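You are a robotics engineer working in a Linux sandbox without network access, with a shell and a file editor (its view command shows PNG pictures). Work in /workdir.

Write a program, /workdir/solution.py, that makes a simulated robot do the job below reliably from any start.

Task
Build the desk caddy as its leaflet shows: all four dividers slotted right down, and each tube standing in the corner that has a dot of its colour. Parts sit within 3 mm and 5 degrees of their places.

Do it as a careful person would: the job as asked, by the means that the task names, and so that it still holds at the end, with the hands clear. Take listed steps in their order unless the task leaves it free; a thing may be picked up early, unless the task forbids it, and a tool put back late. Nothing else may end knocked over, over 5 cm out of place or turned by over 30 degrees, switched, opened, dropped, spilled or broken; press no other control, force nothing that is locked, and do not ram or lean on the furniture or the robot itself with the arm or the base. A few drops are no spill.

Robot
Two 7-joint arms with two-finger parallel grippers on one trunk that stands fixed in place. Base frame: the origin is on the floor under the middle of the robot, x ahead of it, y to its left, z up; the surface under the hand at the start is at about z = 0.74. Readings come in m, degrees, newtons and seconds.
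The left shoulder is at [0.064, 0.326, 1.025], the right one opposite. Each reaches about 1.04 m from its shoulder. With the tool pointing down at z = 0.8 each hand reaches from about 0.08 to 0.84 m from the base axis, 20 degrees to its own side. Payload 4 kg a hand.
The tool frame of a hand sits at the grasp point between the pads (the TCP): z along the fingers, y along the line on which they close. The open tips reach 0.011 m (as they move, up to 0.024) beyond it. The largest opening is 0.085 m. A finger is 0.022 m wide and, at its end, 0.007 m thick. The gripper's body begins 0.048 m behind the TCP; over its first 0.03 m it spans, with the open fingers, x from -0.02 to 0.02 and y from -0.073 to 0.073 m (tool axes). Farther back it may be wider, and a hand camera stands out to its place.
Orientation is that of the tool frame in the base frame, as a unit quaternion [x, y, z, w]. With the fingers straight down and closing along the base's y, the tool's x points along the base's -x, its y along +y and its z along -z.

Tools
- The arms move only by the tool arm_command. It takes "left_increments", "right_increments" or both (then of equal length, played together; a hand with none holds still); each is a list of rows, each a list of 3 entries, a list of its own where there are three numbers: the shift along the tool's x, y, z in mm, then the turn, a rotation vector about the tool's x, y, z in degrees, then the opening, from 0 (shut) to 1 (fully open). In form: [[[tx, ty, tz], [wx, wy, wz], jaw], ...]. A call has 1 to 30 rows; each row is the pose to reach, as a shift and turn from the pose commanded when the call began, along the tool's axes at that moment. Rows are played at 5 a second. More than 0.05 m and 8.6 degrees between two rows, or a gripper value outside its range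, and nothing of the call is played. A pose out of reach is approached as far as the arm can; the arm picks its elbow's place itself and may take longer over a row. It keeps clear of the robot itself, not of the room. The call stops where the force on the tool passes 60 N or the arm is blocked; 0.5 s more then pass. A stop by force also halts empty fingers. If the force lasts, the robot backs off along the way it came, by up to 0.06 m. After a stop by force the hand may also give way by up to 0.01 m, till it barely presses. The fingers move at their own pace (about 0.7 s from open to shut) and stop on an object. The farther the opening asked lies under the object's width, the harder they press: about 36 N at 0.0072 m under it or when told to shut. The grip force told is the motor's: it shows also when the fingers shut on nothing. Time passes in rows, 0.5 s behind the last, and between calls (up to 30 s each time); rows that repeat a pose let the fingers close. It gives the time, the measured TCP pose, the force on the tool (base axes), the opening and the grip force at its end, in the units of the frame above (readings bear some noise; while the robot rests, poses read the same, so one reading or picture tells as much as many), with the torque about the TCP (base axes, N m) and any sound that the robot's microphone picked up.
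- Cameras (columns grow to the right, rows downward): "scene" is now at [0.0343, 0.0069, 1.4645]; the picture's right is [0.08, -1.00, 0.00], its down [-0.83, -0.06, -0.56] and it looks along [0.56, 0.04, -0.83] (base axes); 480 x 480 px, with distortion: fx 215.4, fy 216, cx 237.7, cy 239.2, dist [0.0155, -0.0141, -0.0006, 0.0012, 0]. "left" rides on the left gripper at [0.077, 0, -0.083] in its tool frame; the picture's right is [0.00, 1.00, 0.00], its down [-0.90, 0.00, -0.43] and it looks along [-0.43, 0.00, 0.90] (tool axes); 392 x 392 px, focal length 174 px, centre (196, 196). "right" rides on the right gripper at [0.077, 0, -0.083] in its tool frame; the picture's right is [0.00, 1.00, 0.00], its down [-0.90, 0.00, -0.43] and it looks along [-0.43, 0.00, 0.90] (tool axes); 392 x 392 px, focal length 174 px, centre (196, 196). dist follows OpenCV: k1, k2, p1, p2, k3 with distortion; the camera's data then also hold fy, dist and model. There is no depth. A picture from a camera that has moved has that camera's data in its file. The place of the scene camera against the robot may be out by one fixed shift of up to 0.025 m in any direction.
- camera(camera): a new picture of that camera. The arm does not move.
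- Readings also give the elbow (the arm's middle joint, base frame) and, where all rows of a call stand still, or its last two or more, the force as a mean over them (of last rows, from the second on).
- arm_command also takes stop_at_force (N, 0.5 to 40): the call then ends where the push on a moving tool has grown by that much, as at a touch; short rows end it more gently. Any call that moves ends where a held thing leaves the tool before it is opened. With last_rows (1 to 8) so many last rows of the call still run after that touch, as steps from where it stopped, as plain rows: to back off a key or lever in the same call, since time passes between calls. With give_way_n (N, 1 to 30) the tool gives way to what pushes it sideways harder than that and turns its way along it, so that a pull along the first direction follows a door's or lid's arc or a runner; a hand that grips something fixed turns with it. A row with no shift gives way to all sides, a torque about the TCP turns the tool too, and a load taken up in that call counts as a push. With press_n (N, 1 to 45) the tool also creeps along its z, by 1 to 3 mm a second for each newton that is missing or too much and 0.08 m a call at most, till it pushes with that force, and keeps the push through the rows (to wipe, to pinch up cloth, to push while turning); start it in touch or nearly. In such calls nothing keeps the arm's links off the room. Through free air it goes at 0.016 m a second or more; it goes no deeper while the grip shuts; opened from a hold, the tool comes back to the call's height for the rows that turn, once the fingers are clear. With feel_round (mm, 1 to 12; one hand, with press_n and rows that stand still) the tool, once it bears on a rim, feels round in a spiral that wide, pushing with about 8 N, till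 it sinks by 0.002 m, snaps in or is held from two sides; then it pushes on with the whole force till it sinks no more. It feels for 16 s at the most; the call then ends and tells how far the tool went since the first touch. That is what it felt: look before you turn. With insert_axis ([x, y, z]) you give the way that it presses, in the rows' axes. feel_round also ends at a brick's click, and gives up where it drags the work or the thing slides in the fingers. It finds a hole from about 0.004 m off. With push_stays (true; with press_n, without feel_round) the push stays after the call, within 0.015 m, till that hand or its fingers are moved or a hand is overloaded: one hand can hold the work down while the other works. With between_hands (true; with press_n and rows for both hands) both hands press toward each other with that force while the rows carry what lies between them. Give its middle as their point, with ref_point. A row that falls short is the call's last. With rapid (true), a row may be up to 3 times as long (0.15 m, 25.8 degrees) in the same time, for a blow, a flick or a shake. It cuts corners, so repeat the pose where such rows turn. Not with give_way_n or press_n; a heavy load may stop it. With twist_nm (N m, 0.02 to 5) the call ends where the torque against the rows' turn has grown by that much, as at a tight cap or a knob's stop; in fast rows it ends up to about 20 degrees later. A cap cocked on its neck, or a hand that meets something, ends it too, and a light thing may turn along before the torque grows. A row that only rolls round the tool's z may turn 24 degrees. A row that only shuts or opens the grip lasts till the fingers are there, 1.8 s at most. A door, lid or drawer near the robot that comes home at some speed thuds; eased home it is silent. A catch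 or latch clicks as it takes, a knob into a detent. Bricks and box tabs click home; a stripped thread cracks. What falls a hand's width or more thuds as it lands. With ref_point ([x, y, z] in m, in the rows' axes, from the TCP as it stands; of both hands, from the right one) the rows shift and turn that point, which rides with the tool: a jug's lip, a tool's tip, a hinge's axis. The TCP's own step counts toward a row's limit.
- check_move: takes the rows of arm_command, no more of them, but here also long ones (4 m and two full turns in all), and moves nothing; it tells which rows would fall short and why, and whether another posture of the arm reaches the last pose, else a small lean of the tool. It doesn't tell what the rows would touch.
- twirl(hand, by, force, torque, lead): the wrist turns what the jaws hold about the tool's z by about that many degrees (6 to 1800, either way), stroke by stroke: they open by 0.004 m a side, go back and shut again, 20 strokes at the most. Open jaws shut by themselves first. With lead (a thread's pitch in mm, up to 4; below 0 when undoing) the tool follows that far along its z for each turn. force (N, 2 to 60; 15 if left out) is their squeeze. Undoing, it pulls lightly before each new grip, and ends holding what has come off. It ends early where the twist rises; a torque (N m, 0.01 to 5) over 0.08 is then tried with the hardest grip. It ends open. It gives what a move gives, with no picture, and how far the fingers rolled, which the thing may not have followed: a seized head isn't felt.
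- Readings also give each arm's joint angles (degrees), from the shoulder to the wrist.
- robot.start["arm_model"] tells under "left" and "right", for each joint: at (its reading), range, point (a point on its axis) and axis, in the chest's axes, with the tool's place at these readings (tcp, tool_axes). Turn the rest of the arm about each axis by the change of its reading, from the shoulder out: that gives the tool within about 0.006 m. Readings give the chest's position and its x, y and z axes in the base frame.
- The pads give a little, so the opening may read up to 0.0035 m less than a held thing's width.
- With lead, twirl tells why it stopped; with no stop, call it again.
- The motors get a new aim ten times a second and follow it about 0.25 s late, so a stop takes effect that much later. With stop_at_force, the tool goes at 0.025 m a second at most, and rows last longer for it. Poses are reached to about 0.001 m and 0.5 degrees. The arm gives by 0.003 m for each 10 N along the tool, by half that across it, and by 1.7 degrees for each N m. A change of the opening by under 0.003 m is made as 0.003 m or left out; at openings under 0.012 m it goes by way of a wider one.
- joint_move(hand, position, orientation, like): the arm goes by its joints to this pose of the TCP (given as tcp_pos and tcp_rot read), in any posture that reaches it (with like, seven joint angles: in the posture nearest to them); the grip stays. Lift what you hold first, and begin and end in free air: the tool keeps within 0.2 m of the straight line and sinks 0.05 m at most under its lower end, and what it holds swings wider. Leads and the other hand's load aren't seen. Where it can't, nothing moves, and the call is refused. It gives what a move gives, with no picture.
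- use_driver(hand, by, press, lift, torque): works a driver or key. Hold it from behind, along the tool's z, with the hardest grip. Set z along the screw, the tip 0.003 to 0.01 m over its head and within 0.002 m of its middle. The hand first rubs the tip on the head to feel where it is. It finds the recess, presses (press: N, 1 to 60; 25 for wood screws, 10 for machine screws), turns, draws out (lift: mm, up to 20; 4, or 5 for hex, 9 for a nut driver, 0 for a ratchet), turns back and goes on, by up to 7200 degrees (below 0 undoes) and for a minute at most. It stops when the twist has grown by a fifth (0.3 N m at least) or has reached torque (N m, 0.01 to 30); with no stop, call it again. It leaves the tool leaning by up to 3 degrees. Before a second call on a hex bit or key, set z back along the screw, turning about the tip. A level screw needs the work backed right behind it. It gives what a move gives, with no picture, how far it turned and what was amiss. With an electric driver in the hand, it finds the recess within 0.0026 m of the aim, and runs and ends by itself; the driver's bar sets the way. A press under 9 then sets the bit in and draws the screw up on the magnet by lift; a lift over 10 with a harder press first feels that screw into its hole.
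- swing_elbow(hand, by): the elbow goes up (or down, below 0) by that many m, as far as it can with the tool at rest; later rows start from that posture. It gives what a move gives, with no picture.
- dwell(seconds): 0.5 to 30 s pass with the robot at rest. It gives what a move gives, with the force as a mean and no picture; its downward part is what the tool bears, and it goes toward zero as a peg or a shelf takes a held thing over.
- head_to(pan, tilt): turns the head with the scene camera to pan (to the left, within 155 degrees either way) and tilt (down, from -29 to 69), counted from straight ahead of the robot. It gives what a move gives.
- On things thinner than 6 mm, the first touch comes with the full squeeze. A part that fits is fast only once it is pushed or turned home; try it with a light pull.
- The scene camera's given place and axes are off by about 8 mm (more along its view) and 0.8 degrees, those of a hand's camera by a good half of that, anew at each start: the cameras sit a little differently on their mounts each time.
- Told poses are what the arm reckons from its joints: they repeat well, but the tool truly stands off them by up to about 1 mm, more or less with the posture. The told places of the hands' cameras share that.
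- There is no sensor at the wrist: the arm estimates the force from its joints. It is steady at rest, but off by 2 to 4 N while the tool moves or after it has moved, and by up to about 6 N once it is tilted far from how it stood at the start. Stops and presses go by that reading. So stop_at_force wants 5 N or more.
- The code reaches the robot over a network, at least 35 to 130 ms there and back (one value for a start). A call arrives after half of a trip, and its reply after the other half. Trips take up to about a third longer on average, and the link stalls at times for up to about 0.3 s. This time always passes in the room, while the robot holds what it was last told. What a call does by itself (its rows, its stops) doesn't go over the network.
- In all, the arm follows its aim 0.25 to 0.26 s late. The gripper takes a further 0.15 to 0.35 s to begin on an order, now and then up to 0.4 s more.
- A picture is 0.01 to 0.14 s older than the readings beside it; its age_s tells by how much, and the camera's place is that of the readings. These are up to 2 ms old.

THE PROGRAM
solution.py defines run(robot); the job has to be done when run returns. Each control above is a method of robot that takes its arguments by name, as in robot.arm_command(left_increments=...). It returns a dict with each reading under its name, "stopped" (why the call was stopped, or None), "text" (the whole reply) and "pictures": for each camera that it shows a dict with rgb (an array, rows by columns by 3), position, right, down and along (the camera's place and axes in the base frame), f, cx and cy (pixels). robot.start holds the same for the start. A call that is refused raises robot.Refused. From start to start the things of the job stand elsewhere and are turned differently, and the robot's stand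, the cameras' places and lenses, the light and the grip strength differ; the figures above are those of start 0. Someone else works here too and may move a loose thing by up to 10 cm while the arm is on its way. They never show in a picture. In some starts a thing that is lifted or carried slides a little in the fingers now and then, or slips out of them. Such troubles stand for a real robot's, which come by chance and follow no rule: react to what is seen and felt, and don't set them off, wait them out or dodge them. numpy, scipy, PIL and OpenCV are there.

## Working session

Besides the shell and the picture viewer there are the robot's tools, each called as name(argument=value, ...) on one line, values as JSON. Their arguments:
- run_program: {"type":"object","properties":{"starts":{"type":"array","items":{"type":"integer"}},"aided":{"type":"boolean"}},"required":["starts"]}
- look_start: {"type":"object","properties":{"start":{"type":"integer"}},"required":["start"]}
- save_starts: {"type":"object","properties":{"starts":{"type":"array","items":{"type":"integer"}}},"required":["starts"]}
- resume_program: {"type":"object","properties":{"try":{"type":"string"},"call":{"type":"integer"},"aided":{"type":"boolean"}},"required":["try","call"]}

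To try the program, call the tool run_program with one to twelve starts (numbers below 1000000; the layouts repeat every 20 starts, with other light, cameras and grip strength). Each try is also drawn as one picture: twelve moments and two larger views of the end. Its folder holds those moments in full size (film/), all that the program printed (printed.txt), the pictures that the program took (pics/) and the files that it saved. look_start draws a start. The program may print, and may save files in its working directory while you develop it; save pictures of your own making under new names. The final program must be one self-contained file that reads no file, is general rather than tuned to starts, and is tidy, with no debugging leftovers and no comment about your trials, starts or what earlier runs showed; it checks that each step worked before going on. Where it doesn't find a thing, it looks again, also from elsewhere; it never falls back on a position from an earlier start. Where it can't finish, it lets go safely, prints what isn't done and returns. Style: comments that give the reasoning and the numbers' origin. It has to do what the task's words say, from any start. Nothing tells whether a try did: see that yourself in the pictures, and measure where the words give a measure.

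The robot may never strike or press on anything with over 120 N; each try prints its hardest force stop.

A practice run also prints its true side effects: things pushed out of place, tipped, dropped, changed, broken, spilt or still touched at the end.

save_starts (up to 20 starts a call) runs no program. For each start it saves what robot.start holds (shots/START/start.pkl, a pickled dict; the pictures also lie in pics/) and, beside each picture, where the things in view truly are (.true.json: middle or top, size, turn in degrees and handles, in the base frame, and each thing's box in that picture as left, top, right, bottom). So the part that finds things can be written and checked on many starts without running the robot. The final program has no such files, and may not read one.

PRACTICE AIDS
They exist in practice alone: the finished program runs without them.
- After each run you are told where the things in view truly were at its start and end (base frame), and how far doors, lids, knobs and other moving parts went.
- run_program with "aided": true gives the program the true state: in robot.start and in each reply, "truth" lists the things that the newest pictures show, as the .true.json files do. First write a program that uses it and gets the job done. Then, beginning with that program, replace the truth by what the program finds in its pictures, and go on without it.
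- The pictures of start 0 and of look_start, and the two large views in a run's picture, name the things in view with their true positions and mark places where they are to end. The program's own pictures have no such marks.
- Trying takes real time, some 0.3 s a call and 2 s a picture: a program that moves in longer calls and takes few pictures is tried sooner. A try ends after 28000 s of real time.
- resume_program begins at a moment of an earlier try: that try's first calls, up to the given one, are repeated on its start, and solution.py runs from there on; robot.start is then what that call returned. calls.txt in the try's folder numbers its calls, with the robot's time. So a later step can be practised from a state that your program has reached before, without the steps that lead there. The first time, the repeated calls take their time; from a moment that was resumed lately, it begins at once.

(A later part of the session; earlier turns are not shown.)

```bash
cd /workdir && cat src/d_bench.py
```

```text
# ---------------------------------------------------------------------------------------------
# The bench: what is where, and how it is found.

# A right fit has a merit of 0.7 to 0.95, a wrong one up to about 0.4.
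SURE, DOUBTFUL = 0.55, 0.25


class Bench:
    def __init__(self, robot):
        self.robot, self.readings = robot, robot.start
        self.arms = Arm(self, "left"), Arm(self, "right")
        self.arms[0].other, self.arms[1].other = self.arms[::-1]
        self.board, self.leaflet, self.shell = Board(), Leaflet(), Shell()
        self.cards = [Card(f"short divider {n}", False) for n in (1, 2, 3)] + [Card("long divider", True)]
        self.tubes = [Tube("yellow", 110 * MM), Tube("blue", 110 * MM),
                      Tube("purple", 80 * MM), Tube("green", 80 * MM)]
        self.parts = self.cards + self.tubes    # in the leaflet's order
        self.dots = {}                          # colour -> corner of the shell (signs of x and y)
        self.missing = {}                       # part -> where it was last, if anywhere
        self.seated = {}                        # part -> its place, in the shell's frame

    def call(self, control, **arguments):
        try:
            self.readings = getattr(self.robot, control)(**arguments)
        except self.robot.Refused as refusal:
            raise Setback(f"{control} was refused: {refusal}")
        return self.readings

    def solids(self, *without):
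        things = [self.board, self.leaflet, self.shell, *self.parts]
        return [(thing, thing.pose) for thing in things if thing.pose is not None and thing not in without]

    def surface(self, points):
        """The height of the mat or the table under these points."""
        on_mat = (np.abs(moved(inverse(self.board.pose), points)[:, :2]) < Board.HALF).all(1)
        return np.where(on_mat, MAT_Z, TABLE_Z)

    def clutter(self, *without):
        """A tree that tells how far a point (x, y) is from the nearest thing."""
        return cKDTree(np.concatenate([moved(pose, thing.skin)[:, :2] for thing, pose in self.solids(*without)]))

    def mat_points(self, step):
        xs, ys = (np.linspace(-half, half, 1 + round(2 * half / step)) for half in (0.12, 0.32))
        return moved(self.board.pose, pose_grid(xs, ys, [0], [np.eye(4)])[:, :3, 3])

    def ways(self, arm, start, goal):
        """Ways to the goal, each as the points (x, y) to pass and a cost. A part is carried over
        bare mat as far as it can be, since a fall onto other things could upset them."""
        start, end = start[:2, 3], goal[:2, 3]
        if not arm.load or np.linalg.norm(end - start) < 0.03:
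            return [([], 0), ([(start + end) / 2 - 0.12 * X[:2]], 0.3)]
        clutter = self.clutter(arm.load)
        part = goal @ arm.hold
        at = (inverse(self.shell.pose) @ part)[:2, 3]
        doors = [[]]
        if (np.abs(at) < Shell.HALF).all():
            # Points just outside the four walls, level with the goal along each wall.
            extent = np.abs((moved(part, arm.load.corners) - part[:3, 3]) @ self.shell.pose[:3, :2]).max(0)
            doors += [[end + self.shell.pose[:2, k] * (sign * (Shell.HALF[k] + extent[k] + 0.02) - at[k])]
                      for k in (0, 1) for sign in (-1, 1)]
        ways = []
        for middle, door in itertools.product([[]] + [[point[:2]] for point in self.mat_points(0.07)], doors):
            line = [start, *middle, *door, end]
            cost = 0.06 * (len(line) - 2)
            for a, b in zip(line, line[1:]):
                near = clutter.query(np.linspace(a, b, 12) + (part[:2, 3] - end))[0]
                cost += np.linalg.norm(b - a) * (1 + 4 * np.clip(1.5 - near / 0.04, 0, 1).mean())
            ways.append((middle + door, cost))
        return ways

    # -- Keeping track of the parts -----------------------------------------------------------

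    def holder(self, part):
        return next((arm for arm in self.arms if arm.load is part), None)

    def found(self, part, pose):
        part.pose = pose
        self.missing.pop(part, None)
        arm = self.holder(part)
        if arm:
            arm.hold = inverse(arm.pose) @ pose

    def lose(self, part):
        if part.pose is not None:
            self.missing[part], part.pose = part.place.copy(), None
        self.seated.pop(part, None)

    def check_loads(self):
        """Brings held parts along with their hands, and notices when one is gone."""
        for arm in self.arms:
            part = arm.load
            if part and part.pose is not None:
                part.pose = arm.pose @ arm.hold
            if part and not arm.holds():
                arm.load = None
                self.lose(part)
                raise Setback(f"the {part.name} slipped from the {arm.name} hand")

    def refit(self, part, views, unsure, others=()):
        """Fits a known part to new views; if that is poor, from the `others` guesses too."""
        solids = self.solids(part)
        best = Fit(part, part.pose, views, solids, unsure)
        if best.merit < 0.75:
            fits = [Fit(part, guess, views, solids, unsure) for guess in others]
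            best = max([best] + fits, key=lambda fit: fit.merit - 0.05 * (fit is not best))
        return best

    def right_way_up(self, part, fit, views):
        """Only its notch tells a short divider from the same one upside down."""
        if part not in self.cards[:3]:
            return fit
        flipped = Fit(part, fit.pose @ spin(X, 180), views, self.solids(part), spread(1, 1), (2, 1.5))
        return flipped if flipped.merit > fit.merit + 0.015 else fit

    def move_shell(self, pose):
        self.shell.pose = pose
        for part, place in self.seated.items():
            part.pose = pose @ place

    def track_shell(self, views, again=True):
        """Follows the shell, with what is in it, if it was moved. Gives whether it was."""
        before, unsure = self.shell.pose, spread((5, 5, 0), (0, 0, 3))
        fit = Fit(self.shell, before, views, self.solids(self.shell), unsure)
        if fit.seen < 40:
            return False
        if fit.merit < 0.7:
            near = np.arange(-0.12, 0.121, 0.012)
            poses = before @ pose_grid(near, near, [0], [spin(Z, yaw) for yaw in range(-60, 61, 10)])
            search = ColourSearch(self.shell.probes, views, self.solids(self.shell, *self.seated))
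            self.move_shell(search.best(poses, spread((6, 6, 0), (0, 0, 5)))[0][0])
            other = Fit(self.shell, self.shell.pose, views, self.solids(self.shell), unsure, (9, 6, 4, 2.5, 1.5))
            self.move_shell(before)
            fit = other if other.merit > fit.merit + 0.1 else fit
        if fit.merit < 0.4:
            if again:
                self.track_shell(self.look_round(self.shell.place + Shell.RIM * Z), again=False)
            raise Setback("the shell wasn't where it had been")
        if within(step_between(before, fit.pose), 3, 1.5):
            return False
        self.move_shell(fit.pose)
        return True

    def check_parts(self, views):
        """Counts a part as missing if its place is in plain sight and it isn't there."""
        for part in self.parts:
            if part.pose is not None and not self.holder(part):
                fit = Fit(part, part.pose, views, self.solids(part), part.unsure, (3, 2, 1.5))
                if fit.seen > 30 and fit.merit < 0.35:
                    self.lose(part)

    def anchor(self, views):
        """Corrects each view by the shell in it. What is then fitted is right against the shell,
        whatever the arms and their cameras are off by."""
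        for view in views:
            fit = Fit(self.shell, self.shell.pose, [view], self.solids(self.shell), spread(1.5, 0.5))
            view.anchor = self.shell.pose @ inverse(fit.pose) @ view.anchor

    # -- The first look round -----------------------------------------------------------------

    def survey(self):
        self.missing = {part: None for part in self.parts}
        for part in self.parts:
            part.pose = None
        for arm in self.arms:
            arm.offset = np.zeros(3)
            arm.unwind()
        self.find_board_and_leaflet(self.find_shell_roughly())

        close, wide, shells = [], [], []
        for arm in self.arms:
            close += self.calibrate(arm)
            area = moved(self.board.pose, rectangle(0.12, 0.14, 0.03, 0.1)[0])
            area[:, 1] += 0.25 * arm.side
            for azimuth, tilt in ((-100 * arm.side, 30), (180, 35), (110 * arm.side, 30)):
                wide += arm.look(area, azimuth, tilt, 0.3)
            arm.make_way()
            # Seen from afar as well, a shifted camera is told from a turned one.
            shells.append(Fit(self.shell, self.shell.pose, [view for view in close + wide if view.arm is arm], [],
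                              spread((3, 3, 0), (0, 0, 2)), (3, 2, 1.5, 1.5), arm).pose)
        # Each arm is off by a millimetre or two; both are set right to the middle between them.
        self.shell.pose = nudged(shells[0], step_between(*shells) / 2)
        for arm, shell in zip(self.arms, shells):
            if not within(step_between(shell, self.shell.pose), 4, 1):
                raise Setback("the shell was moved between the two hands' looks")
            arm.offset = self.shell.place - shell[:3, 3]
            arm.aim = frame(arm.offset) @ arm.aim
        self.read_dots(close)
        self.find_parts(close[::3] + wide)

    def find_shell_roughly(self):
        """Finds the shell in the scene camera's picture, turning the head if need be."""
        poses = pose_grid(np.arange(0.25, 0.85, 0.012), np.arange(-0.5, 0.5, 0.012), [MAT_Z],
                          [spin(Z, yaw) for yaw in range(-90, 90, 12)])
        for pan in (0, 25, -25):
            self.call("head_to", pan=pan, tilt=50)
            views = [View(self.robot.camera(camera="scene")["pictures"]["scene"], [arm.hand for arm in self.arms])]
            pose, score = ColourSearch(self.shell.probes, views, []).best(poses, spread((6, 6, 0), (0, 0, 5)))[0]
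            if score > 0.42:
                self.shell.pose = pose
                return views + [arm.snap() for arm in self.arms]
        raise Setback("the shell is nowhere to be seen")

    def find_board_and_leaflet(self, views):
        """The shell stands on the board, and the leaflet behind it."""
        turns = np.array([spin(Z, yaw) for yaw in range(-28, 29, 4)])
        x, y, _ = self.shell.place
        ys = y + np.arange(-0.24, 0.25, 0.012)
        for thing, poses in (
                (self.board, pose_grid(x + np.arange(-0.15, 0.15, 0.012), ys, [MAT_Z], [*turns, *turns @ spin(Z, 180)])),
                (self.leaflet, pose_grid(x + np.arange(0.1, 0.36, 0.008), ys, [TABLE_Z], turns @ Leaflet.SLOPE))):
            thing.pose = ColourSearch(thing.probes, views, []).best(poses, spread((5, 5, 0), (0, 0, 1.5)))[0][0]

    def calibrate(self, arm):
        """Finds how the camera sits on its hand, some 5 mm and half a degree from where it is
        told, from pictures of the shell's rim taken with the hand turned and leaning all ways."""
        for attempt in range(3):
            rim = moved(self.shell.pose, rectangle(*Shell.HALF, Shell.RIM, 0.05)[0])
            out = bearing(self.shell.place - arm.shoulder) + 20 * attempt
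            views, arm.mount = [], np.zeros(6)
            for turn, azimuth, tilt in ((-120, -120, 25), (-60, 130, 20), (0, 0, 0), (0, 180, 30),
                                        (60, -130, 20), (120, 120, 25)):
                views += arm.look(rim, out + azimuth, tilt, 0.21, out + turn)
            if len(views) < 4:
                continue
            search = ColourSearch(self.shell.probes, views, [])
            guess, _ = search.polished(self.shell.pose, spread((20, 20, 0), (0, 0, 4)))
            fit = Fit(self.shell, guess, views, [], spread((10, 10, 0), (0, 0, 3)), (9, 7, 5, 3, 2, 1.5, 1.5), arm)
            self.shell.pose = fit.pose
            if fit.merit > 0.7:
                return views
        raise Setback(f"the {arm.name} camera doesn't make out the shell")

    def read_dots(self, views):
        """Gives each tube the corner whose dot is most like it, no corner twice."""
        corners = list(itertools.product((1, -1), repeat=2))
        likeness = np.zeros((4, 4))
        for view, (k, corner) in itertools.product(views, enumerate(corners)):
            ring = Tube.ring(np.arange(0, 360, 45), Shell.FLOOR + MM, 6 * MM) + (*(Shell.CORNER * corner), 0)
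            ring = moved(self.shell.pose, ring)
            pixels = view.pixels(moved(inverse(view.pose), ring))
            seen = view.shows(pixels) & ~view.hides(ring, self.solids())
            for n, tube in enumerate(self.tubes):
                likeness[n, k] += sampled(view.likeness(tube.colour), pixels) @ seen / len(ring)
        order = max(itertools.permutations(range(4)), key=lambda order: likeness[range(4), order].sum())
        if likeness[range(4), order].min() < 0.5:
            raise Setback("the dots in the shell can't be read")
        self.dots = {tube.colour: corners[k] for tube, k in zip(self.tubes, order)}

    def find_parts(self, views):
        """Finds the tubes wherever they are, and the dividers if they stand in their racks."""
        self.find_board_and_leaflet(views)
        fit = Fit(self.board, self.board.pose, views, self.solids(), spread((5, 5, 0), (0, 0, 1)))
        if fit.merit < 0.4:
            raise Setback("the board can't be made out")
        self.board.pose = fit.pose
        # The nearest short divider goes first, so that none is lifted over another.
        for card, rack in reversed(list(zip(self.cards, Board.RACKS))):
            guess = self.board.pose @ frame(rack + card.height / 2 * Z) @ spin(Z, 90)
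            self.judge(card, Fit(card, guess, views, self.solids(), spread((2, 2, 0.5), (2, 0.3, 1))))
        for tube in self.tubes:
            self.judge(tube, self.search_tube(tube, views))

    def judge(self, part, fit):
        if fit.merit > SURE:
            self.found(part, fit.pose)
        else:
            self.missing[part] = fit.pose[:3, 3]

    # -- Finding a part that is missing -------------------------------------------------------

    def search_tube(self, tube, views):
        """The best fit of the tube in these views: standing, lying, or at any slant on other things."""
        solids = self.solids(tube)
        x, y, _ = self.board.place
        space = pose_grid(x + np.arange(-0.22, 0.36, 0.015), y + np.arange(-0.6, 0.6, 0.015),
                          np.arange(0.76, 0.93 if self.holder(tube) else 0.86, 0.015), [np.eye(4)])
        blobs = ColourSearch([(5 * MM * np.r_[[Z], [-Z]], tube.colour, 1)], views, solids)
        search = ColourSearch(tube.probes, views, solids)
        lying = [spin(Z, yaw) @ spin(Y, 90) for yaw in range(0, 180, 20)]
        slanting = [spin(Z, yaw) @ spin(Y, tilt) for yaw in range(0, 360, 30) for tilt in (15, 45, 75)]
        fits = []
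        for blob, _ in blobs.best(space, np.zeros(6), 3, 0.07):
            xs, ys, zs = blob[:3, 3, None] + np.arange(-0.036, 0.04, 0.012)
            starts = search.best(pose_grid(xs[1::2], ys[1::2], zs[1::2], slanting), spread(8, 10))
            for rise, turns, yaw in ((tube.height / 2, [np.eye(4)], 0), (Tube.RADIUS, lying, 7)):
                poses = pose_grid(xs, ys, [0], turns)
                poses[:, 2, 3] = self.surface(poses[:, :3, 3]) + rise
                starts += search.best(poses, spread((6, 6, 0), (0, 0, yaw)))
            for pose, _ in starts:
                fits.append(Fit(tube, pose, views, solids, spread(5, (5, 5, 0)), (8, 6, 4, 3, 2, 1.5)))
            if max(fit.merit for fit in fits) > 0.7:
                break
        best = max(fits, key=lambda fit: fit.merit)
        # The colour search is loosest along the tube, where only a few edges hold it.
        fits = [Fit(tube, best.pose @ frame(slide * MM * Z), views, solids, spread(4, (4, 4, 0)))
                for slide in (0, -14, -7, 7, 14)]
        return max(fits, key=lambda fit: fit.merit)

    def search_card(self, card, views):
        """The best fit of the divider in these views, or None if they hold no likely edge."""
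        solids = self.solids(card)
        search = LineSearch(card, views, solids)
        guesses = search.guesses()
        if not len(guesses):
            return None
        fits = [Fit(card, pose, views, solids, spread(3, 4))
                for pose, _ in search.best(guesses, spread(3, 3 if card.long else 5), 8, 8 * MM)]
        # The edges of known things bear out a wrong pose too, but only new ones count in full.
        for fit, newness in zip(fits, search.scores(np.array([fit.pose for fit in fits]))):
            fit.support *= min(1, newness / 0.35)
        return self.right_way_up(card, max(fits, key=lambda fit: fit.merit), views)

    def look_round(self, spot):
        """Four pictures of a spot from all sides, by the nearer hand that is free."""
        arm = min(self.arms, key=lambda arm: np.linalg.norm(spot - arm.shoulder) + bool(arm.load))
        arm.other.make_way()
        points = spot + rectangle(0.04, 0.04, 0, 0.04)[0]
        out = bearing(spot - arm.shoulder)
        return [view for turn in (-135, -45, 45, 135) for view in arm.look(points, out + turn, 32, 0.23)]

    def find(self, part):
        """Looks for a missing part: where it was last, then all over the table."""
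        search = self.search_card if part in self.cards else self.search_tube
        last = self.missing[part]
        spots = [self.board.place + (x, y, 0.02) for x in (-0.08, 0.14) for y in (-0.42, -0.21, 0, 0.21, 0.42)]
        if last is not None:
            last = last if self.holder(part) else np.r_[last[:2], MAT_Z + 0.02]
            spots = [last] + sorted(spots, key=lambda spot: np.linalg.norm(spot - last))
        for spot in spots:
            for closer in (False, True):
                views = self.look_round(spot)
                self.track_shell(views)
                fit = search(part, views) if len(views) > 1 else None
                if not fit or fit.merit < DOUBTFUL:
                    break
                if fit.merit > SURE and (closer or np.linalg.norm(fit.pose[:3, 3] - spot) < 0.08):
                    self.found(part, fit.pose)
                    self.check_parts(views)    # what fell may have hit something else
                    return
                spot = fit.pose[:3, 3]
        raise Setback(f"the {part.name} is nowhere to be seen")
```

```bash
cd /workdir && cat src/e_job.py
```

```text
# ---------------------------------------------------------------------------------------------
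# Ways to take hold of a part.

class Grip:
    """`tool` is the tool's pose in the part's frame and `width` the part's between the pads; the
    fingers come in at `opening` and leave at `release`. `cost` ranks it among the others."""

    def __init__(self, tool, cost, width, opening, release, pinch=False, aside=0):
        # A hand that comes in off centre, to miss a neighbour, draws the part to its middle.
        self.tool, self.centred = tool @ frame(aside * Y), tool
        self.cost, self.pinch = cost, pinch
        self.width, self.opening, self.release = width, opening, release


def face_grips(card):
    """By the faces, from the top edge: the only grip with which a divider can be slotted in."""
    depths = (31, 10) if card.long else (11, 6)     # of the pads' middle, 15 mm beyond the TCP
    return [Grip(frame((along * MM, 0, card.height / 2 - depth * MM)) @ pointing_down(0, lean) @ frame(-15 * MM * Z),
                 abs(along) / 20 + (depth != depths[0]) + (lean / 40) ** 2, Card.THICKNESS, 21 * MM, 16 * MM)
            for lean in range(-40, 41, 10) for along in (0, -12, 12, -24, 24) for depth in depths]


def edge_grips(card):
    """A pinch across the top and bottom edges near one end, for a divider that lies."""
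    down = -card.pose[2, :3]
    into = Y * np.sign(down[1])
    middle = Card.WING / 2 - card.height / 2
    ends = (72, 58, 83) if card.long else (33, 20)
    grips = []
    # Square to the card grips best; upright, the lower finger gets nearer to the ground. The pads'
    # friction holds the card up to some 25 degrees out of square.
    slope = np.degrees(np.arctan2(down[2], abs(down[1])))
    for skew in {0, *(np.clip(slope * share, -25, 25).round() for share in (0.5, 1))}:
        ahead = unit(into + np.tan(np.radians(skew)) * Z)
        width = Card.WING * np.cos(np.radians(skew)) + Card.THICKNESS * np.sin(np.radians(abs(skew)))
        past = Card.WING / 2 * np.sin(np.radians(abs(skew)))    # to the farther edge
        for end, side, camera, lean, depth, spare in itertools.product(
                ends, (-1, 1), (-1, 1), (0, -12, 12, -25, 25), (5, 1.2), (14, 8)):
            axes = frame(axes=np.column_stack([camera * X, np.cross(ahead, camera * X), ahead])) @ spin(Y, lean)
            # The tips' leading corner goes `depth` beyond the middle of the card's thickness.
            back = tip_reach(width) + 11 * MM * np.tan(np.radians(abs(lean))) - past - depth * MM
            cost = (end != ends[0]) + (camera == side) + abs(lean) / 15 + abs(skew) / 15 + (depth < 5) + (spare < 14)
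            grips.append(Grip(frame((side * end * MM, 0, middle)) @ axes @ frame(-back * Z), 0.6 * cost,
                              width, width + spare * MM, Card.WING + 12 * MM, pinch=True))
    return grips


def round_grips(tube):
    """Across the tube near its upper end, which leaves the fingers above the shell's rim."""
    insets = (40, 22) if tube.height > 0.1 else (18, 30)
    grips = []
    for lean, inset, (opening, aside) in itertools.product(
            (0, *range(15, 91, 15), *range(-15, -91, -15)), insets, ((68, 0), (54, 0), (54, -6), (54, 6))):
        tool = frame((tube.height / 2 - inset * MM) * Z) @ pointing_down(0, lean) @ frame(-8 * MM * Z)
        cost = 0.4 * (inset != insets[0]) + 0.6 * (opening < 68) + abs(aside) / 3
        if hand_shape(68).depth_of(moved(inverse(tool), tube.skin)).min() > 3 * MM:
            grips.append(Grip(tool, cost, 2 * Tube.RADIUS, opening * MM, 52 * MM, aside=aside * MM))
    return grips


# ---------------------------------------------------------------------------------------------
# The job.

class Job:
    BACK = 55 * MM      # the hand takes its last look at a part this far short of the grip
    DEPTH = Shell.RIM - Shell.FLOOR
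    HOVER = DEPTH + 14 * MM     # a part is lined up this far above its place
    PATIENCE = 6

    def __init__(self, robot):
        self.bench = Bench(robot)
        self.shunned = []   # tool poses at which a step failed
        self.post = None    # where the watching hand stands, and the tool pose that it watches

    # -- Where a part is to go ----------------------------------------------------------------

    def places(self, part):
        """The part's free places in the shell's frame. Of the short dividers' slots, the one
        farthest from the racks comes first, so that none is carried over another."""
        bench, rise = self.bench, Shell.FLOOR + part.height / 2
        if part in bench.tubes:
            return [frame((*(Shell.CORNER * bench.dots[part.colour]), rise))]
        if part.long:
            return [frame(rise * Z) @ spin(Z, 90)]
        slots = [frame((0, k * Shell.SLOT_PITCH, rise)) for k in (-1, 0, 1)]
        racks = moved(inverse(bench.shell.pose) @ bench.board.pose, Board.RACKS).mean(0)
        slots.sort(key=lambda slot: -np.linalg.norm(slot[:3, 3] - racks))
        taken = [place for other, place in bench.seated.items() if other is not part]
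        return [slot for slot in slots if not any(np.allclose(slot, place) for place in taken)]

    def note_if_seated(self, part):
        """The task allows 3 mm and 5 degrees. The slots and cells leave less play than that, so
        what matters is that the part is in them and right down; a fit may be off by a millimetre."""
        bench = self.bench
        bench.seated.pop(part, None)
        for place in self.places(part):
            off = inverse(bench.shell.pose @ place) @ part.pose
            upright = abs(off[2, 2]) if part in bench.tubes else min(off[2, 2], abs(off[0, 0]))
            if np.linalg.norm(off[:2, 3]) < 4 * MM and off[2, 3] < 3 * MM and upright > np.cos(np.radians(5)):
                bench.seated[part], part.pose = place, bench.shell.pose @ place
        return part in bench.seated

    def free_spots(self, part):
        """A few points on the mat, well apart, that are far from other things and near the robot."""
        points = self.bench.mat_points(0.02)
        merit = np.minimum(self.bench.clutter(part).query(points[:, :2])[0], 0.1)
        merit -= 0.1 * np.linalg.norm(points - part.place, axis=1) + 0.1 * np.abs(points[:, 1])
        spots = []
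        for _ in range(3):
            spots.append(points[np.argmax(merit)])
            merit[np.linalg.norm(points - spots[-1], axis=1) < 0.1] = -np.inf
        return spots

    def stages(self, part):
        """Where a part may be taken, as (cost, action, function of arm and grip giving poses). All
        but the first are detours, for a part that can't be put in its place as it is held."""
        spots = self.free_spots(part)

        def on_mat(turns):
            return lambda arm, grip: [frame(spot - moved(turn, part.corners)[:, 2].min() * Z) @ turn
                                      for spot in spots for turn in turns]

        def home(arm, grip):
            return [] if grip.pinch else [self.bench.shell.pose @ self.places(part)[0]]

        def between_hands(arm, grip):
            # With the top edge tipped toward the other arm, both hands lean by 45 degrees.
            return [raised(frame(spot), TALLEST + 0.035) @ spin(Z, yaw) @ spin(X, 45 * arm.side)
                    for spot in spots for yaw in (0, -25, 25)] if grip.pinch else []

        def lying(tilts):
            return on_mat([spin(Z, yaw) @ spin(X, tilt) for yaw in range(0, 360, 45) for tilt in tilts])

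        if part in self.bench.tubes:
            # Standing a lying tube up first is worth it where that spares an awkward reach.
            detour = 20 if abs(part.pose[2, 2]) > 0.9 else 3, self.set_down, on_mat([np.eye(4)])
            return [(0, self.insert, home), detour, (40, self.set_down, lying([90]))]
        return [(0, self.insert, home), (20, self.hand_over, between_hands), (40, self.set_down, lying([90, 35]))]

    # -- Choosing a grip ----------------------------------------------------------------------

    def efforts(self, arm, tools):
        """How awkward it is to work at these tool poses, with room to back off and to lift."""
        slant = angle(tools[:, :3, 2], -Z)
        nearby = np.array([tools, frame(0.08 * Z) @ tools, tools @ frame(-self.BACK * Z)])
        costs = arm.strain(nearby).max(0) + np.where(slant < 75, (slant / 35) ** 2, np.inf)
        costs += 0.5 * (arm.joints(tools)[:, 6] / 150) ** 2 + np.abs(tools[:, 1, 3] - arm.shoulder[1])
        for tool in self.shunned:
            costs += 1.5 * (np.abs(tools - tool)[:, :3] < (0.3, 0.3, 0.3, 0.015)).all((1, 2))
        return costs

    @staticmethod
    def clearance(room, tool, grip, picking):
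        """The least gap round the hand at work and on its way in or out."""
        away, opening = (-tool[:3, 2], grip.opening) if picking else (Z, grip.release)
        gap = np.inf
        for distance, width in ((0, opening), (0, grip.width), (0.015, opening), (0.03, opening), (0.055, opening)):
            pose = frame(distance * away) @ tool
            # A pinch may graze what the card lies on, since it feels its way.
            gap = min(gap, room.gap(pose, width) + 2.5 * MM * grip.pinch)
            if gap < 1.5 * MM:
                break
        return gap

    def easiest(self, room, tools, efforts, grip, picking):
        """The cost and the number of the best of these tool poses that has room."""
        best = np.inf, None
        for k in np.argsort(efforts):
            if efforts[k] >= best[0]:
                break
            gap = self.clearance(room, tools[k], grip, picking)
            cost = efforts[k] + max(0, 1 - gap / (8 * MM)) ** 2 * 2
            if gap > 1.5 * MM and cost < best[0]:
                best = cost, k
        return best

    def plan(self, part, arms):
        """The best (arm, grip, part's pose as gripped, next action, tool pose for it)."""
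        giver = self.bench.holder(part)
        if part in self.bench.tubes:
            grips = round_grips(part)
            # With its x upward, one of a lying tube's symmetries faces straight up.
            self.bench.found(part, part.pose @ spin(Z, bearing(part.pose[2, :2])))
        else:
            grips = face_grips(part) + ([] if giver else edge_grips(part))
        starts = part.pose @ part.symmetries
        rooms = {arm: Room(arm, (part, arm.other)) for arm in arms}
        best, least = None, np.inf
        for detour, action, goals in self.stages(part):
            if detour >= least:
                break
            options = []
            for arm, grip in itertools.product(arms, grips):
                ends = goals(arm, grip)
                picks = starts @ grip.tool
                if len(ends) and angle(picks[:, :3, 2], -Z).min() < 75:
                    drops = (np.array(ends)[:, None] @ part.symmetries @ grip.centred).reshape(-1, 4, 4)
                    # Reaching across would put this arm in the way of the one that watches.
                    across = 2 * np.abs(picks[:, 1, 3] - arm.shoulder[1])
                    efforts = self.efforts(arm, picks) + across, self.efforts(arm, drops) + detour
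                    options.append((grip.cost + efforts[0].min() + efforts[1].min(), arm, grip, picks, drops, efforts))
            for bound, arm, grip, picks, drops, efforts in sorted(options, key=lambda option: option[0]):
                if bound >= least:
                    break
                cost, pick = self.easiest(Room(arm, (part,)) if giver else rooms[arm], picks, efforts[0], grip, True)
                if pick is not None:
                    more, drop = self.easiest(rooms[arm], drops, efforts[1], grip, False)
                    if grip.cost + cost + more < least:
                        best, least = (arm, grip, starts[pick], action, drops[drop]), grip.cost + cost + more
        if not best:
            raise Setback(f"the {part.name} lies where no hand can take it")
        return best

    # -- Taking a part ------------------------------------------------------------------------

    def fetch(self, part, arms):
        bench, giver = self.bench, self.bench.holder(part)
        arm, grip, pose, action, drop = self.plan(part, arms)
        bench.found(part, pose)
        tool = pose @ grip.tool
        self.shunned.append(tool)
        if not giver:
            views = self.watch(arm, part, drop, grip.width, inverse(grip.centred)) if action == self.insert else []
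            # Anything within 10 cm may have been moved into the hand's way.
            area = tool[:3, 3] - 0.07 * tool[:3, 2] + rectangle(0.1, 0.1, -0.07, 0.07)[0]
            heading = tilt_and_heading(tool)[1]
            bench.check_parts(views + arm.look(area, heading, 10, 0.3, heading))
            if bench.missing:
                self.shunned.pop()
                raise Setback(f"the {next(iter(bench.missing)).name} isn't where it was")
        arm.jaw = grip.opening
        arm.ask_room(tool)
        arm.go(tool @ frame(-self.BACK * Z))

        # It may have been moved meanwhile.
        views = [hand.snap() for hand in (arm, giver) if hand]
        fit = bench.refit(part, views, part.unsure)
        if grip.pinch or giver:
            fit = bench.right_way_up(part, fit, views)
        if fit.seen > 20 and fit.merit < 0.45:
            bench.lose(part)
            raise Setback(f"the {part.name} isn't where it was")
        bench.found(part, fit.pose)
        if not within(step_between(pose, fit.pose), 6, 6):
            raise Setback(f"the {part.name} lies otherwise than it seemed")

        tool = part.pose @ grip.tool
        if grip.pinch:
            # A flat divider is only 3 mm high, so the tips feel for the ground. They stand out
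            # farther as they shut, and are drawn back by that much.
            arm.approach(tool @ frame(-6 * MM * Z), 5 * MM, 9)
            if arm.approach(tool @ frame(5 * MM * Z), 2 * MM, 6, expected=8 * MM):
                arm.move(arm.aim @ frame((tip_reach(grip.opening) - tip_reach(grip.width) + 0.3 * MM) * Z))
        else:
            arm.approach(tool, 5 * MM, 9)
        if step_between(arm.pose, tool)[2] > 5 * MM or not self.shut_on(arm, part, grip):
            arm.set_jaw(grip.opening)
            arm.move(tool @ frame(-self.BACK * Z))
            bench.lose(part)
            raise Setback(f"the {arm.name} hand didn't get hold of the {part.name}")
        self.shunned.pop()

        if giver:
            giver.let_go(giver.grip.release)
            giver.move(giver.aim @ frame(-0.07 * Z))
            giver.make_way()
        else:
            # Out of a rack the way is along the divider, which may lean a little.
            stands = abs(part.pose[2, 2]) > 0.99
            if arm.shift(20 * MM * (part.pose[:3, 2] * np.sign(part.pose[2, 2]) if stands else Z), 5 * MM, feel=20):
                arm.let_go(grip.opening)
                bench.lose(part)
                raise Setback(f"the {part.name} is stuck")
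        arm.clear_off()

    def shut_on(self, arm, part, grip):
        """Shuts the fingers on the part, taking it from the other hand if that holds it."""
        giver = self.bench.holder(part)
        if giver:
            giver.load = None
        if grip.width > 0.02:
            # A tube, or a card on its edges, could be crushed: the fingers slow down before it and
            # ask for only 4 mm less than its width, which gives some 20 N.
            arm.set_jaw(grip.width + 5 * MM)
            arm.set_jaw(grip.width - 4 * MM)
        else:
            arm.set_jaw(0)
        if not arm.holds() or arm.width > grip.width + 7 * MM:
            if giver:
                giver.load = part
            return False
        arm.load, arm.grip, arm.hold = part, grip, inverse(grip.centred)
        if grip.pinch:
            arm.hold = inverse(arm.pose) @ part.pose
        return True

    # -- Taking it on -------------------------------------------------------------------------

    def deliver(self, arm, first_stage=0):
        """Takes the held part to the best place that this hand can reach with it."""
        part, room = arm.load, Room(arm, (arm.other,))
        for _, action, goals in self.stages(part)[first_stage:]:
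            ends = goals(arm, arm.grip)
            if len(ends):
                tools = (np.array(ends)[:, None] @ part.symmetries @ inverse(arm.hold)).reshape(-1, 4, 4)
                # Of poses that are about as good, the one with least turning is taken.
                turning = np.abs(arm.joints(tools) - arm.joints(arm.aim))[:, 6] / 200
                _, best = self.easiest(room, tools, self.efforts(arm, tools) + turning, arm.grip, False)
                if best is not None:
                    self.shunned.append(tools[best])
                    return action(arm, tools[best])
        raise Setback(f"the {arm.name} hand can't take the {part.name} anywhere")

    def hand_over(self, arm, tool):
        arm.go(tool)
        part = arm.load
        views = [arm.snap()]
        fit = self.bench.refit(part, views, spread(3, 6), [part.pose @ spin(X, tilt) for tilt in (-20, -10, 10, 20)])
        fit = self.bench.right_way_up(part, fit, views)
        if fit.merit < SURE:
            self.bench.lose(part)
            raise Setback(f"the {part.name} has shifted in the {arm.name} hand")
        self.bench.found(part, fit.pose)
        self.fetch(part, [arm.other])

    def set_down(self, arm, tool):
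        part = arm.load
        arm.go(frame(25 * MM * Z) @ tool)
        arm.shift(-40 * MM * Z, 3 * MM, feel=7)
        arm.let_go(arm.grip.release)
        self.bench.lose(part)
        arm.move(arm.aim @ frame(-self.BACK * Z))
        arm.clear_off()

    def watch(self, arm, part, tool, width, hold):
        """Posts the other hand where its camera will see the part come to the rim. Gives its
        picture from there, unless it stood there already."""
        bench, watcher = self.bench, arm.other
        tools = [frame(rise * Z) @ tool for rise in (self.HOVER, 0)]
        pose = tools[0] @ hold
        if self.post is not None and within(step_between(self.post[0], watcher.aim), 5, 3) \
                and within(step_between(self.post[1], tool), 20, 35):
            return []
        toward = watcher.shoulder - pose[:3, 3]
        if part in bench.cards:
            # A divider's own hand sees it edge on, so this one looks at its face.
            toward = pose[:3, 1] * np.sign(pose[:3, 1] @ toward)
        points = moved(pose, part.skin)
        points = points[points[:, 2] < points[:, 2].min() + 0.025][::7]
        room = Room(watcher, (arm,), [(width, tool, (part, tool @ hold)) for tool in tools])
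        views = watcher.look(points, bearing(toward), 55, 0.2, room=room, blinds=room.hands[:1] + bench.solids(part))
        self.post = (watcher.aim, tool) if views else None
        bench.track_shell(views)
        return views

    def line_up(self, arm, place):
        """Looks at the held part over the shell, and gives the tool pose that would seat it."""
        bench, part = self.bench, arm.load
        views = [arm.snap(), arm.other.snap()]
        if bench.track_shell(views) and np.linalg.norm((bench.shell.pose @ place - part.pose)[:2, 3]) > 0.012:
            raise Setback("the shell has been moved")
        bench.anchor(views)
        # It may have slid or swung in the fingers, but stays square to them.
        slides = [frame(drop * MM * Z) @ arm.pose @ frame(15 * MM * Z) @ spin(Y, swing) @ frame(-15 * MM * Z) @ arm.hold
                  for drop in (0, -6, -12, 6) for swing in (0, -7, 7)]
        fit = bench.refit(part, views, spread((3, 1.5, 3), (1, 3, 1)) if part in bench.cards else part.unsure, slides)
        if fit.merit < 0.45:
            bench.lose(part)
            raise Setback(f"the {part.name} has shifted in the {arm.name} hand")
        bench.found(part, fit.pose)
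        return bench.shell.pose @ place @ inverse(arm.hold)

    def insert(self, arm, tool):
        bench, part = self.bench, arm.load
        place = inverse(bench.shell.pose) @ tool @ arm.hold
        self.watch(arm, part, tool, arm.width, arm.hold)
        arm.go(frame(self.HOVER * Z) @ tool)
        self.watch(arm, part, tool, arm.width, arm.hold)
        # The openings leave 1.5 to 2 mm to each side. After a miss the aim is varied by less than that.
        for aside in ((0, 0), (0, 0), (1.2, 0), (-1.2, 0), (0, 1.2), (0, -1.2)):
            for _ in range(4):
                tool = self.line_up(arm, place)
                near = within(step_between(arm.pose, frame(self.HOVER * Z) @ tool), 3, 1.2)
                if near:
                    break
                arm.move(frame(self.HOVER * Z) @ tool, 5 * MM)
            tool = frame((bench.shell.pose @ place)[:3, :2] @ aside * MM) @ tool
            arm.settle(frame((self.DEPTH + 4 * MM) * Z) @ tool)
            if self.lower(arm, tool):
                break
            arm.shift((tool[2, 3] + self.HOVER - arm.aim[2, 3]) * Z, 5 * MM)
        else:
            raise Setback(f"the {part.name} doesn't go into its place")

        arm.let_go(arm.grip.release)
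        arm.shift(45 * MM * Z, 8 * MM)
        arm.clear_off()
        self.inspect([part], [arm.snap(), arm.other.snap()])
        if part not in bench.seated:
            raise Setback(f"the {part.name} isn't right in its place")

    def lower(self, arm, tool):
        """Lowers the part until it touches, and gives whether that is on the shell's floor."""
        touched = arm.approach(raised(arm.aim, tool[2, 3] - 8 * MM), 2 * MM, 9, expected=10.5 * MM)
        return touched and abs(arm.pose[2, 3] - tool[2, 3]) < 2.5 * MM

    def inspect(self, parts, views):
        """Checks in these views whether the parts are in their places."""
        bench = self.bench
        bench.track_shell(views)
        bench.anchor(views)
        for part in parts:
            fit = bench.refit(part, views, part.unsure)
            if fit.seen > 20 and fit.merit < 0.4:
                bench.lose(part)
            else:
                bench.found(part, fit.pose)
                self.note_if_seated(part)

    # -- The whole ----------------------------------------------------------------------------

    def advance(self, part):
        """Does the next thing that brings the part nearer to its place."""
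        bench = self.bench
        if bench.missing:
            lost = next(iter(bench.missing))
            bench.find(lost)
            if not bench.holder(lost):
                self.note_if_seated(lost)
        elif bench.holder(part):
            self.deliver(bench.holder(part))
        else:
            self.fetch(part, bench.arms)

    def regroup(self):
        """After a setback: brings the hands into free air, and into a good posture."""
        for arm in self.bench.arms:
            with contextlib.suppress(Setback):
                arm.clear_off(high=True)
        for arm in self.bench.arms:
            with contextlib.suppress(Setback):
                if arm.tangled:
                    arm.other.make_way()
                    arm.unwind()

    def attempt(self, step, *arguments):
        try:
            step(*arguments)
            return True
        except Setback as setback:
            print(f"Setback: {setback}")
            self.regroup()
            return False

    def build(self):
        bench = self.bench
        if not any(self.attempt(bench.survey) for _ in range(3)):
            return
        for _ in range(3):
            for part in bench.parts:
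                self.shunned, setbacks = [], 0
                while part not in bench.seated or bench.missing:
                    setbacks += 1 - self.attempt(self.advance, part) + 0.1
                    if setbacks > self.PATIENCE:
                        return
            self.attempt(lambda: self.inspect(bench.parts, bench.look_round(bench.shell.place + 0.06 * Z)))
            if len(bench.seated) == len(bench.parts):
                return

    def finish(self):
        """Puts down what a hand still holds, takes the hands away and tells what is left undone."""
        for arm in self.bench.arms:
            if arm.load:
                self.attempt(self.deliver, arm, 2)
            self.attempt(arm.make_way)
        undone = [part.name for part in self.bench.parts if part not in self.bench.seated]
        print("Not in place: " + ", ".join(undone) if undone else "The caddy is built.")


def run(robot):
    job = Job(robot)
    job.build()
    job.finish()
```

```bash
cd /workdir && cat dev/hooks.py dev/off.py dev/ed.py
```

```text
# ======================= development hooks (not in the final program) =======================
import builtins, pickle, time, traceback
np.set_printoptions(precision=2, suppress=True, linewidth=220)
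_T0 = time.process_time()
_B = [None]
def log(*a): builtins.print('%5.0f %4.0f' % (_B[0].readings['time'] if _B[0] else 0, time.process_time() - _T0), *a, file=open('log.txt', 'a'))
def print(*a): log('>>>', *a); builtins.print(*a)
def show(p): return None if p is None else np.r_[p[:3, 3] * 1000, Rotation.from_matrix(p[:3, :3]).as_rotvec(degrees=True)].round(1)
def tshow(p):
    t, h = tilt_and_heading(p); return '%s h%.0f tilt(%.0f,%.0f)' % ((p[:3, 3] * 1000).round(1), h, t[0], t[1])
def state(b): return dict(things={t.name: t.pose for t in [b.board, b.leaflet, b.shell, *b.parts]}, offsets=[a.offset for a in b.arms], mounts=[a.mount for a in b.arms], last={p.name: v for p, v in b.missing.items()}, seated={p.name: v for p, v in b.seated.items()}, loads=[(a.load and a.load.name, a.hold, a.jaw) for a in b.arms], dots=b.dots, readings={k: v for k, v in b.readings.items() if k not in ('pictures',)}, truth=_TR)
def pack(v): return dict(rgb=v.rgb.astype(np.uint8), told=v.told, focal=v.focal, middle=v.middle, anchor=v.anchor, arm=v.arm and v.arm.name, hands=[(round(h.boxes[5, 1, 1] * -2000), p) for h, p in v.hands], truth=getattr(v, 'truth', None))
_N = [0]; _TR = []
def dump(tag, b, views, **kw):
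    _N[0] += 1
    pickle.dump(dict(state=state(b), views=[pack(v) for v in views], **kw), open(f'd{_N[0]:02d}_{tag}.pkl', 'wb')); return f'd{_N[0]:02d}'
def truth_of(part, pose, views):
    key = {'shell': 'caddy shell', 'long divider': 'long'}.get(part.name, part.name.split()[0])
    T = [t for v in views for t in getattr(v, 'truth', []) if t['name'].startswith(key)]
    if not T or pose is None: return ''
    c = pose[:3, 3] + (0.023 * Z if part.name == 'shell' else 0)
    t = min(T, key=lambda t: np.linalg.norm(t['centre'] - c))
    e = c - t['centre']; S = [t for v in views for t in getattr(v, 'truth', []) if t['name'].startswith('caddy shell')]
    rel = '' if not S else ' rel %s' % ((e - (_B[0].shell.place + 0.023 * Z - S[0]['centre'])) * 1000).round(1)
    return 'err %s%s yaw %s tilt %s (fit %.1f %.1f)' % ((e * 1000).round(1), rel, t['yaw'], t['tilt'], bearing(pose[:3, 0]), angle(pose[:3, 2], Z))
def wrap(cls, name):
    def deco(f):
        old = getattr(cls, name)
        setattr(cls, name, lambda *a, **k: f(old, *a, **k))
    return deco
@wrap(Bench, '__init__')
def _(old, b, robot):
    old(b, robot); _B[0] = b
    cam = robot.camera
    class R:
        Refused = robot.Refused; start = robot.start
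        def __getattr__(s, n): return getattr(robot, n)
        def camera(s, **k):
            r = cam(**k); _TR[:] = r.get('truth', []); return r
    b.robot = R()
@wrap(Arm, 'snap')
def _(old, a):
    v = old(a); v.truth = list(_TR); return v
@wrap(Bench, 'survey')
def _(old, b):
    old(b)
    log('survey', [np.r_[a.mount[:3] * 1000, a.mount[3:]].round(1) for a in b.arms], b.arms[0].offset * 1000, 'board', show(b.board.pose), 'shell', show(b.shell.pose), 'missing', [p.name for p in b.missing])
@wrap(Bench, 'find_parts')
def _(old, b, views):
    dump('survey', b, views); old(b, views)
    for p in b.parts: log('  ', p.name, truth_of(p, p.pose, views) or show(p.pose))
@wrap(Bench, 'refit')
def _(old, b, part, views, *a):
    import sys
    who = sys._getframe(2).f_code.co_name
    d = dump(who, b, views, part=part.name) if who != 'inspect' or len(views) < 3 or part is b.parts[0] else ''
    f = old(b, part, views, *a)
    st = step_between(part.pose, f.pose)
    log('    refit', who, d, part.name, 'm %.2f n %d' % (f.merit, f.seen), np.r_[st[:3] * 1000, st[3:]].round(1), truth_of(part, f.pose, views))
    return f
for _n in ('search_card', 'search_tube'):
    @wrap(Bench, _n)
    def _(old, b, part, views):
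        d = dump('search', b, views, part=part.name) if len(views) < 7 else ''
        f = old(b, part, views)
        log('    search', d, part.name, len(views), f and ('m %.2f n %d' % (f.merit, f.seen), show(f.pose), truth_of(part, f.pose, views)))
        return f
@wrap(Bench, 'track_shell')
def _(old, b, views, **k):
    p = b.shell.pose
    try: r = old(b, views, **k)
    except Setback: log('   shell lost', dump('shell', b, views)); raise
    if r: log('   shell moved', dump('shell', b, views), show(p), show(b.shell.pose), truth_of(b.shell, b.shell.pose, views))
    return r
@wrap(Bench, 'check_parts')
def _(old, b, views):
    d = dump('check', b, views); before = set(b.missing); poses = {p: p.pose for p in b.parts}
    old(b, views)
    for p in set(b.missing) - before: log('   check lost', d, p.name, truth_of(p, poses[p], views))
@wrap(Job, 'regroup')
def _(old, j):
    r = j.bench.readings
    log('      ', *[(r[a + '_tcp_pos'], np.round(r[a + '_ft_force']), np.round(r[a + '_joint angles'])) for a in ('left', 'right')])
    old(j)
@wrap(Bench, 'call')
def _(old, b, control, **k):
    q = b.readings.get(k.get('hand', '') + '_joint angles'); t = b.readings['time']
    try: r = old(b, control, **k)
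    except Setback as e: log('   refused', e); raise
    if control == 'swing_elbow': log('    swing', k['hand'], np.round(q), np.round(r[k['hand'] + '_joint angles']), '%.1f s' % (r['time'] - t), r['stopped'])
    return r
@wrap(Arm, 'move')
def _(old, a, goal, *b, **k):
    r = old(a, goal, *b, **k)
    if r: log('    touch', a.name, (step_between(a.pose, goal)[:3] * 1000).round(1), b[1:], k, a.bench.readings[a.name + '_ft_force'])
    return r
@wrap(Job, 'plan')
def _(old, j, part, arms):
    try: r = old(j, part, arms)
    except Setback: log('   no plan', dump('plan', j.bench, [], part=part.name)); raise
    arm, grip, pose, action, drop = r
    log('PLAN', part.name, arm.name, 'pinch' * grip.pinch, 'cost %.1f' % grip.cost, tshow(pose @ grip.tool), action.__name__, tshow(drop))
    return r
@wrap(Job, 'lower')
def _(old, j, arm, tool):
    m0 = (arm.pose - tool)[:2, 3] * 1000
    r = old(j, arm, tool)
    log('    lower', r, 'from', m0.round(1), 'to', ((arm.pose - tool)[:3, 3] * 1000).round(1), j.bench.readings[arm.name + '_ft_force'], j.bench.readings[arm.name + '_ft_torque'], 'q', np.round(j.bench.readings[arm.name + '_joint angles']))
    return r
@wrap(Job, 'shut_on')
def _(old, j, arm, part, grip):
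    r = old(j, arm, part, grip)
    log('    shut', r, arm.width, j.bench.readings[arm.name + '_grasp_force'], j.bench.readings[arm.name + '_ft_force'])
    return r
@wrap(Arm, 'reach')
def _(old, a, goal):
    r = old(a, goal)
    if not r: log('   no route', a.name, tshow(a.aim), tshow(goal), dump('route', a.bench, [], goal=goal, arm=a.name))
    return r
@wrap(Arm, 'look')
def _(old, a, points, *b, **k):
    r = old(a, points, *b, **k)
    if not r: log('   no view', a.name, points.mean(0), b[:3])
    elif 'room' in k: log('    watch', a.name, tshow(a.aim), 'eye', (r[0].pose[:3, 3] - points.mean(0)) * 1000)
    return r
_run = run
def run(robot):
    try: _run(robot)
    except Exception: log(traceback.format_exc())
    log('end')
import sys,pickle,time,json,glob,numpy as np,cv2
exec(''.join(open(f).read() for f in sorted(glob.glob('/workdir/src/*.py'))))
np.set_printoptions(precision=2,suppress=True,linewidth=220)
def show(p): return None if p is None else np.r_[p[:3, 3] * 1000, Rotation.from_matrix(p[:3, :3]).as_rotvec(degrees=True)].round(1)
def restore(f):
    d=pickle.load(open(f,'rb')); s=d['state']
    class R: start=s['readings']; Refused=KeyError
    b=Bench(R)
    for t in [b.board,b.leaflet,b.shell,*b.parts]: t.pose=s['things'].get(t.name,s['things'].get('mat'))
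    for a,o in zip(b.arms,s.get('offsets',[])): a.offset=o; a.aim=a.pose
    for a,m in zip(b.arms,s['mounts']): a.mount=m if m.ndim==1 else step_between(np.eye(4),m)
    b.missing={p:s['last'][p.name] for p in b.parts if p.name in s['last']}; b.dots=s['dots']
    b.named={p.name:p for p in b.parts}; b.seated={b.named[n]:v for n,v in s.get('seated',{}).items()}
    for a,(l,h,j) in zip(b.arms,s.get('loads',[])): a.load=b.named.get(l); a.hold=h; a.jaw=j
    V=[]
    for v in d['views']:
        w=View(dict(rgb=v['rgb'],position=v['told'][:3,3],right=v['told'][:3,0],down=v['told'][:3,1],along=v['told'][:3,2],f=v['focal'][0],fy=v['focal'][1],cx=v['middle'][0]+.5,cy=v['middle'][1]+.5),[(hand_shape(w),p) for w,p in v['hands']],{a.name:a for a in b.arms}.get(v['arm']))
        w.anchor=v['anchor']; w.truth=v.get('truth') or []; V.append(w)
    return b,V,d
def draw(view,items,solids=(),sc=2,crop=None):
    im=cv2.resize(view.rgb.clip(0,255).astype(np.uint8),None,fx=sc,fy=sc,interpolation=cv2.INTER_CUBIC)
    for th,pose in items:
        if pose is None: continue
        try: e=view.find_edges(th,pose,1.5,[s for s in solids if s[0] is not th])
        except AttributeError:
            for p in view.pixels(moved(inverse(view.pose)@pose,th.corners)): cv2.circle(im,tuple(int(x) for x in np.clip((p+.5)*sc,-9999,9999)),2,(0,255,255),-1)
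            continue
        if not e: continue
        px=view.pixels(moved(inverse(view.pose)@pose,e[0]))
        for p,f,c in zip(px,e[1],e[3]):
            ok=c>0.5 and np.linalg.norm(p-f)<1
            cv2.circle(im,tuple(int(x) for x in (p+.5)*sc),1,(0,255,0) if ok else (255,0,0),-1)
    if crop is not None:
        c,n=crop; p=view.pixels(moved(inverse(view.pose),c[None]))[0]*sc
        im=cv2.getRectSubPix(im,(n,n),(float(round(p[0])),float(round(p[1]))))
    return im[...,::-1]
def sheet(ims,n,out='/tmp/a.png'):
    ims=list(ims)
    while len(ims)%n: ims.append(np.zeros_like(ims[0]))
    cv2.imwrite(out,np.vstack([np.hstack(ims[i:i+n]) for i in range(0,len(ims),n)]))
def edit(f):
    global s,F; F='/workdir/'+({'a':'src/a_geometry.py','b':'src/b_vision.py','c':'src/c_motion.py','d':'src/d_bench.py','e':'src/e_job.py','h':'dev/hooks.py'}.get(f,f)); s=open(F).read()
def sub(a,b):
    global s
    assert s.count(a)==1,(s.count(a),a); s=s.replace(a,b); open(F,'w').write(s)
def between(a,b,new):
    global s
    assert s.count(a)==1,(s.count(a),a)
    i=s.index(a); j=s.index(b,i) if b else len(s); s=s[:i]+new+s[j:]; open(F,'w').write(s)
```

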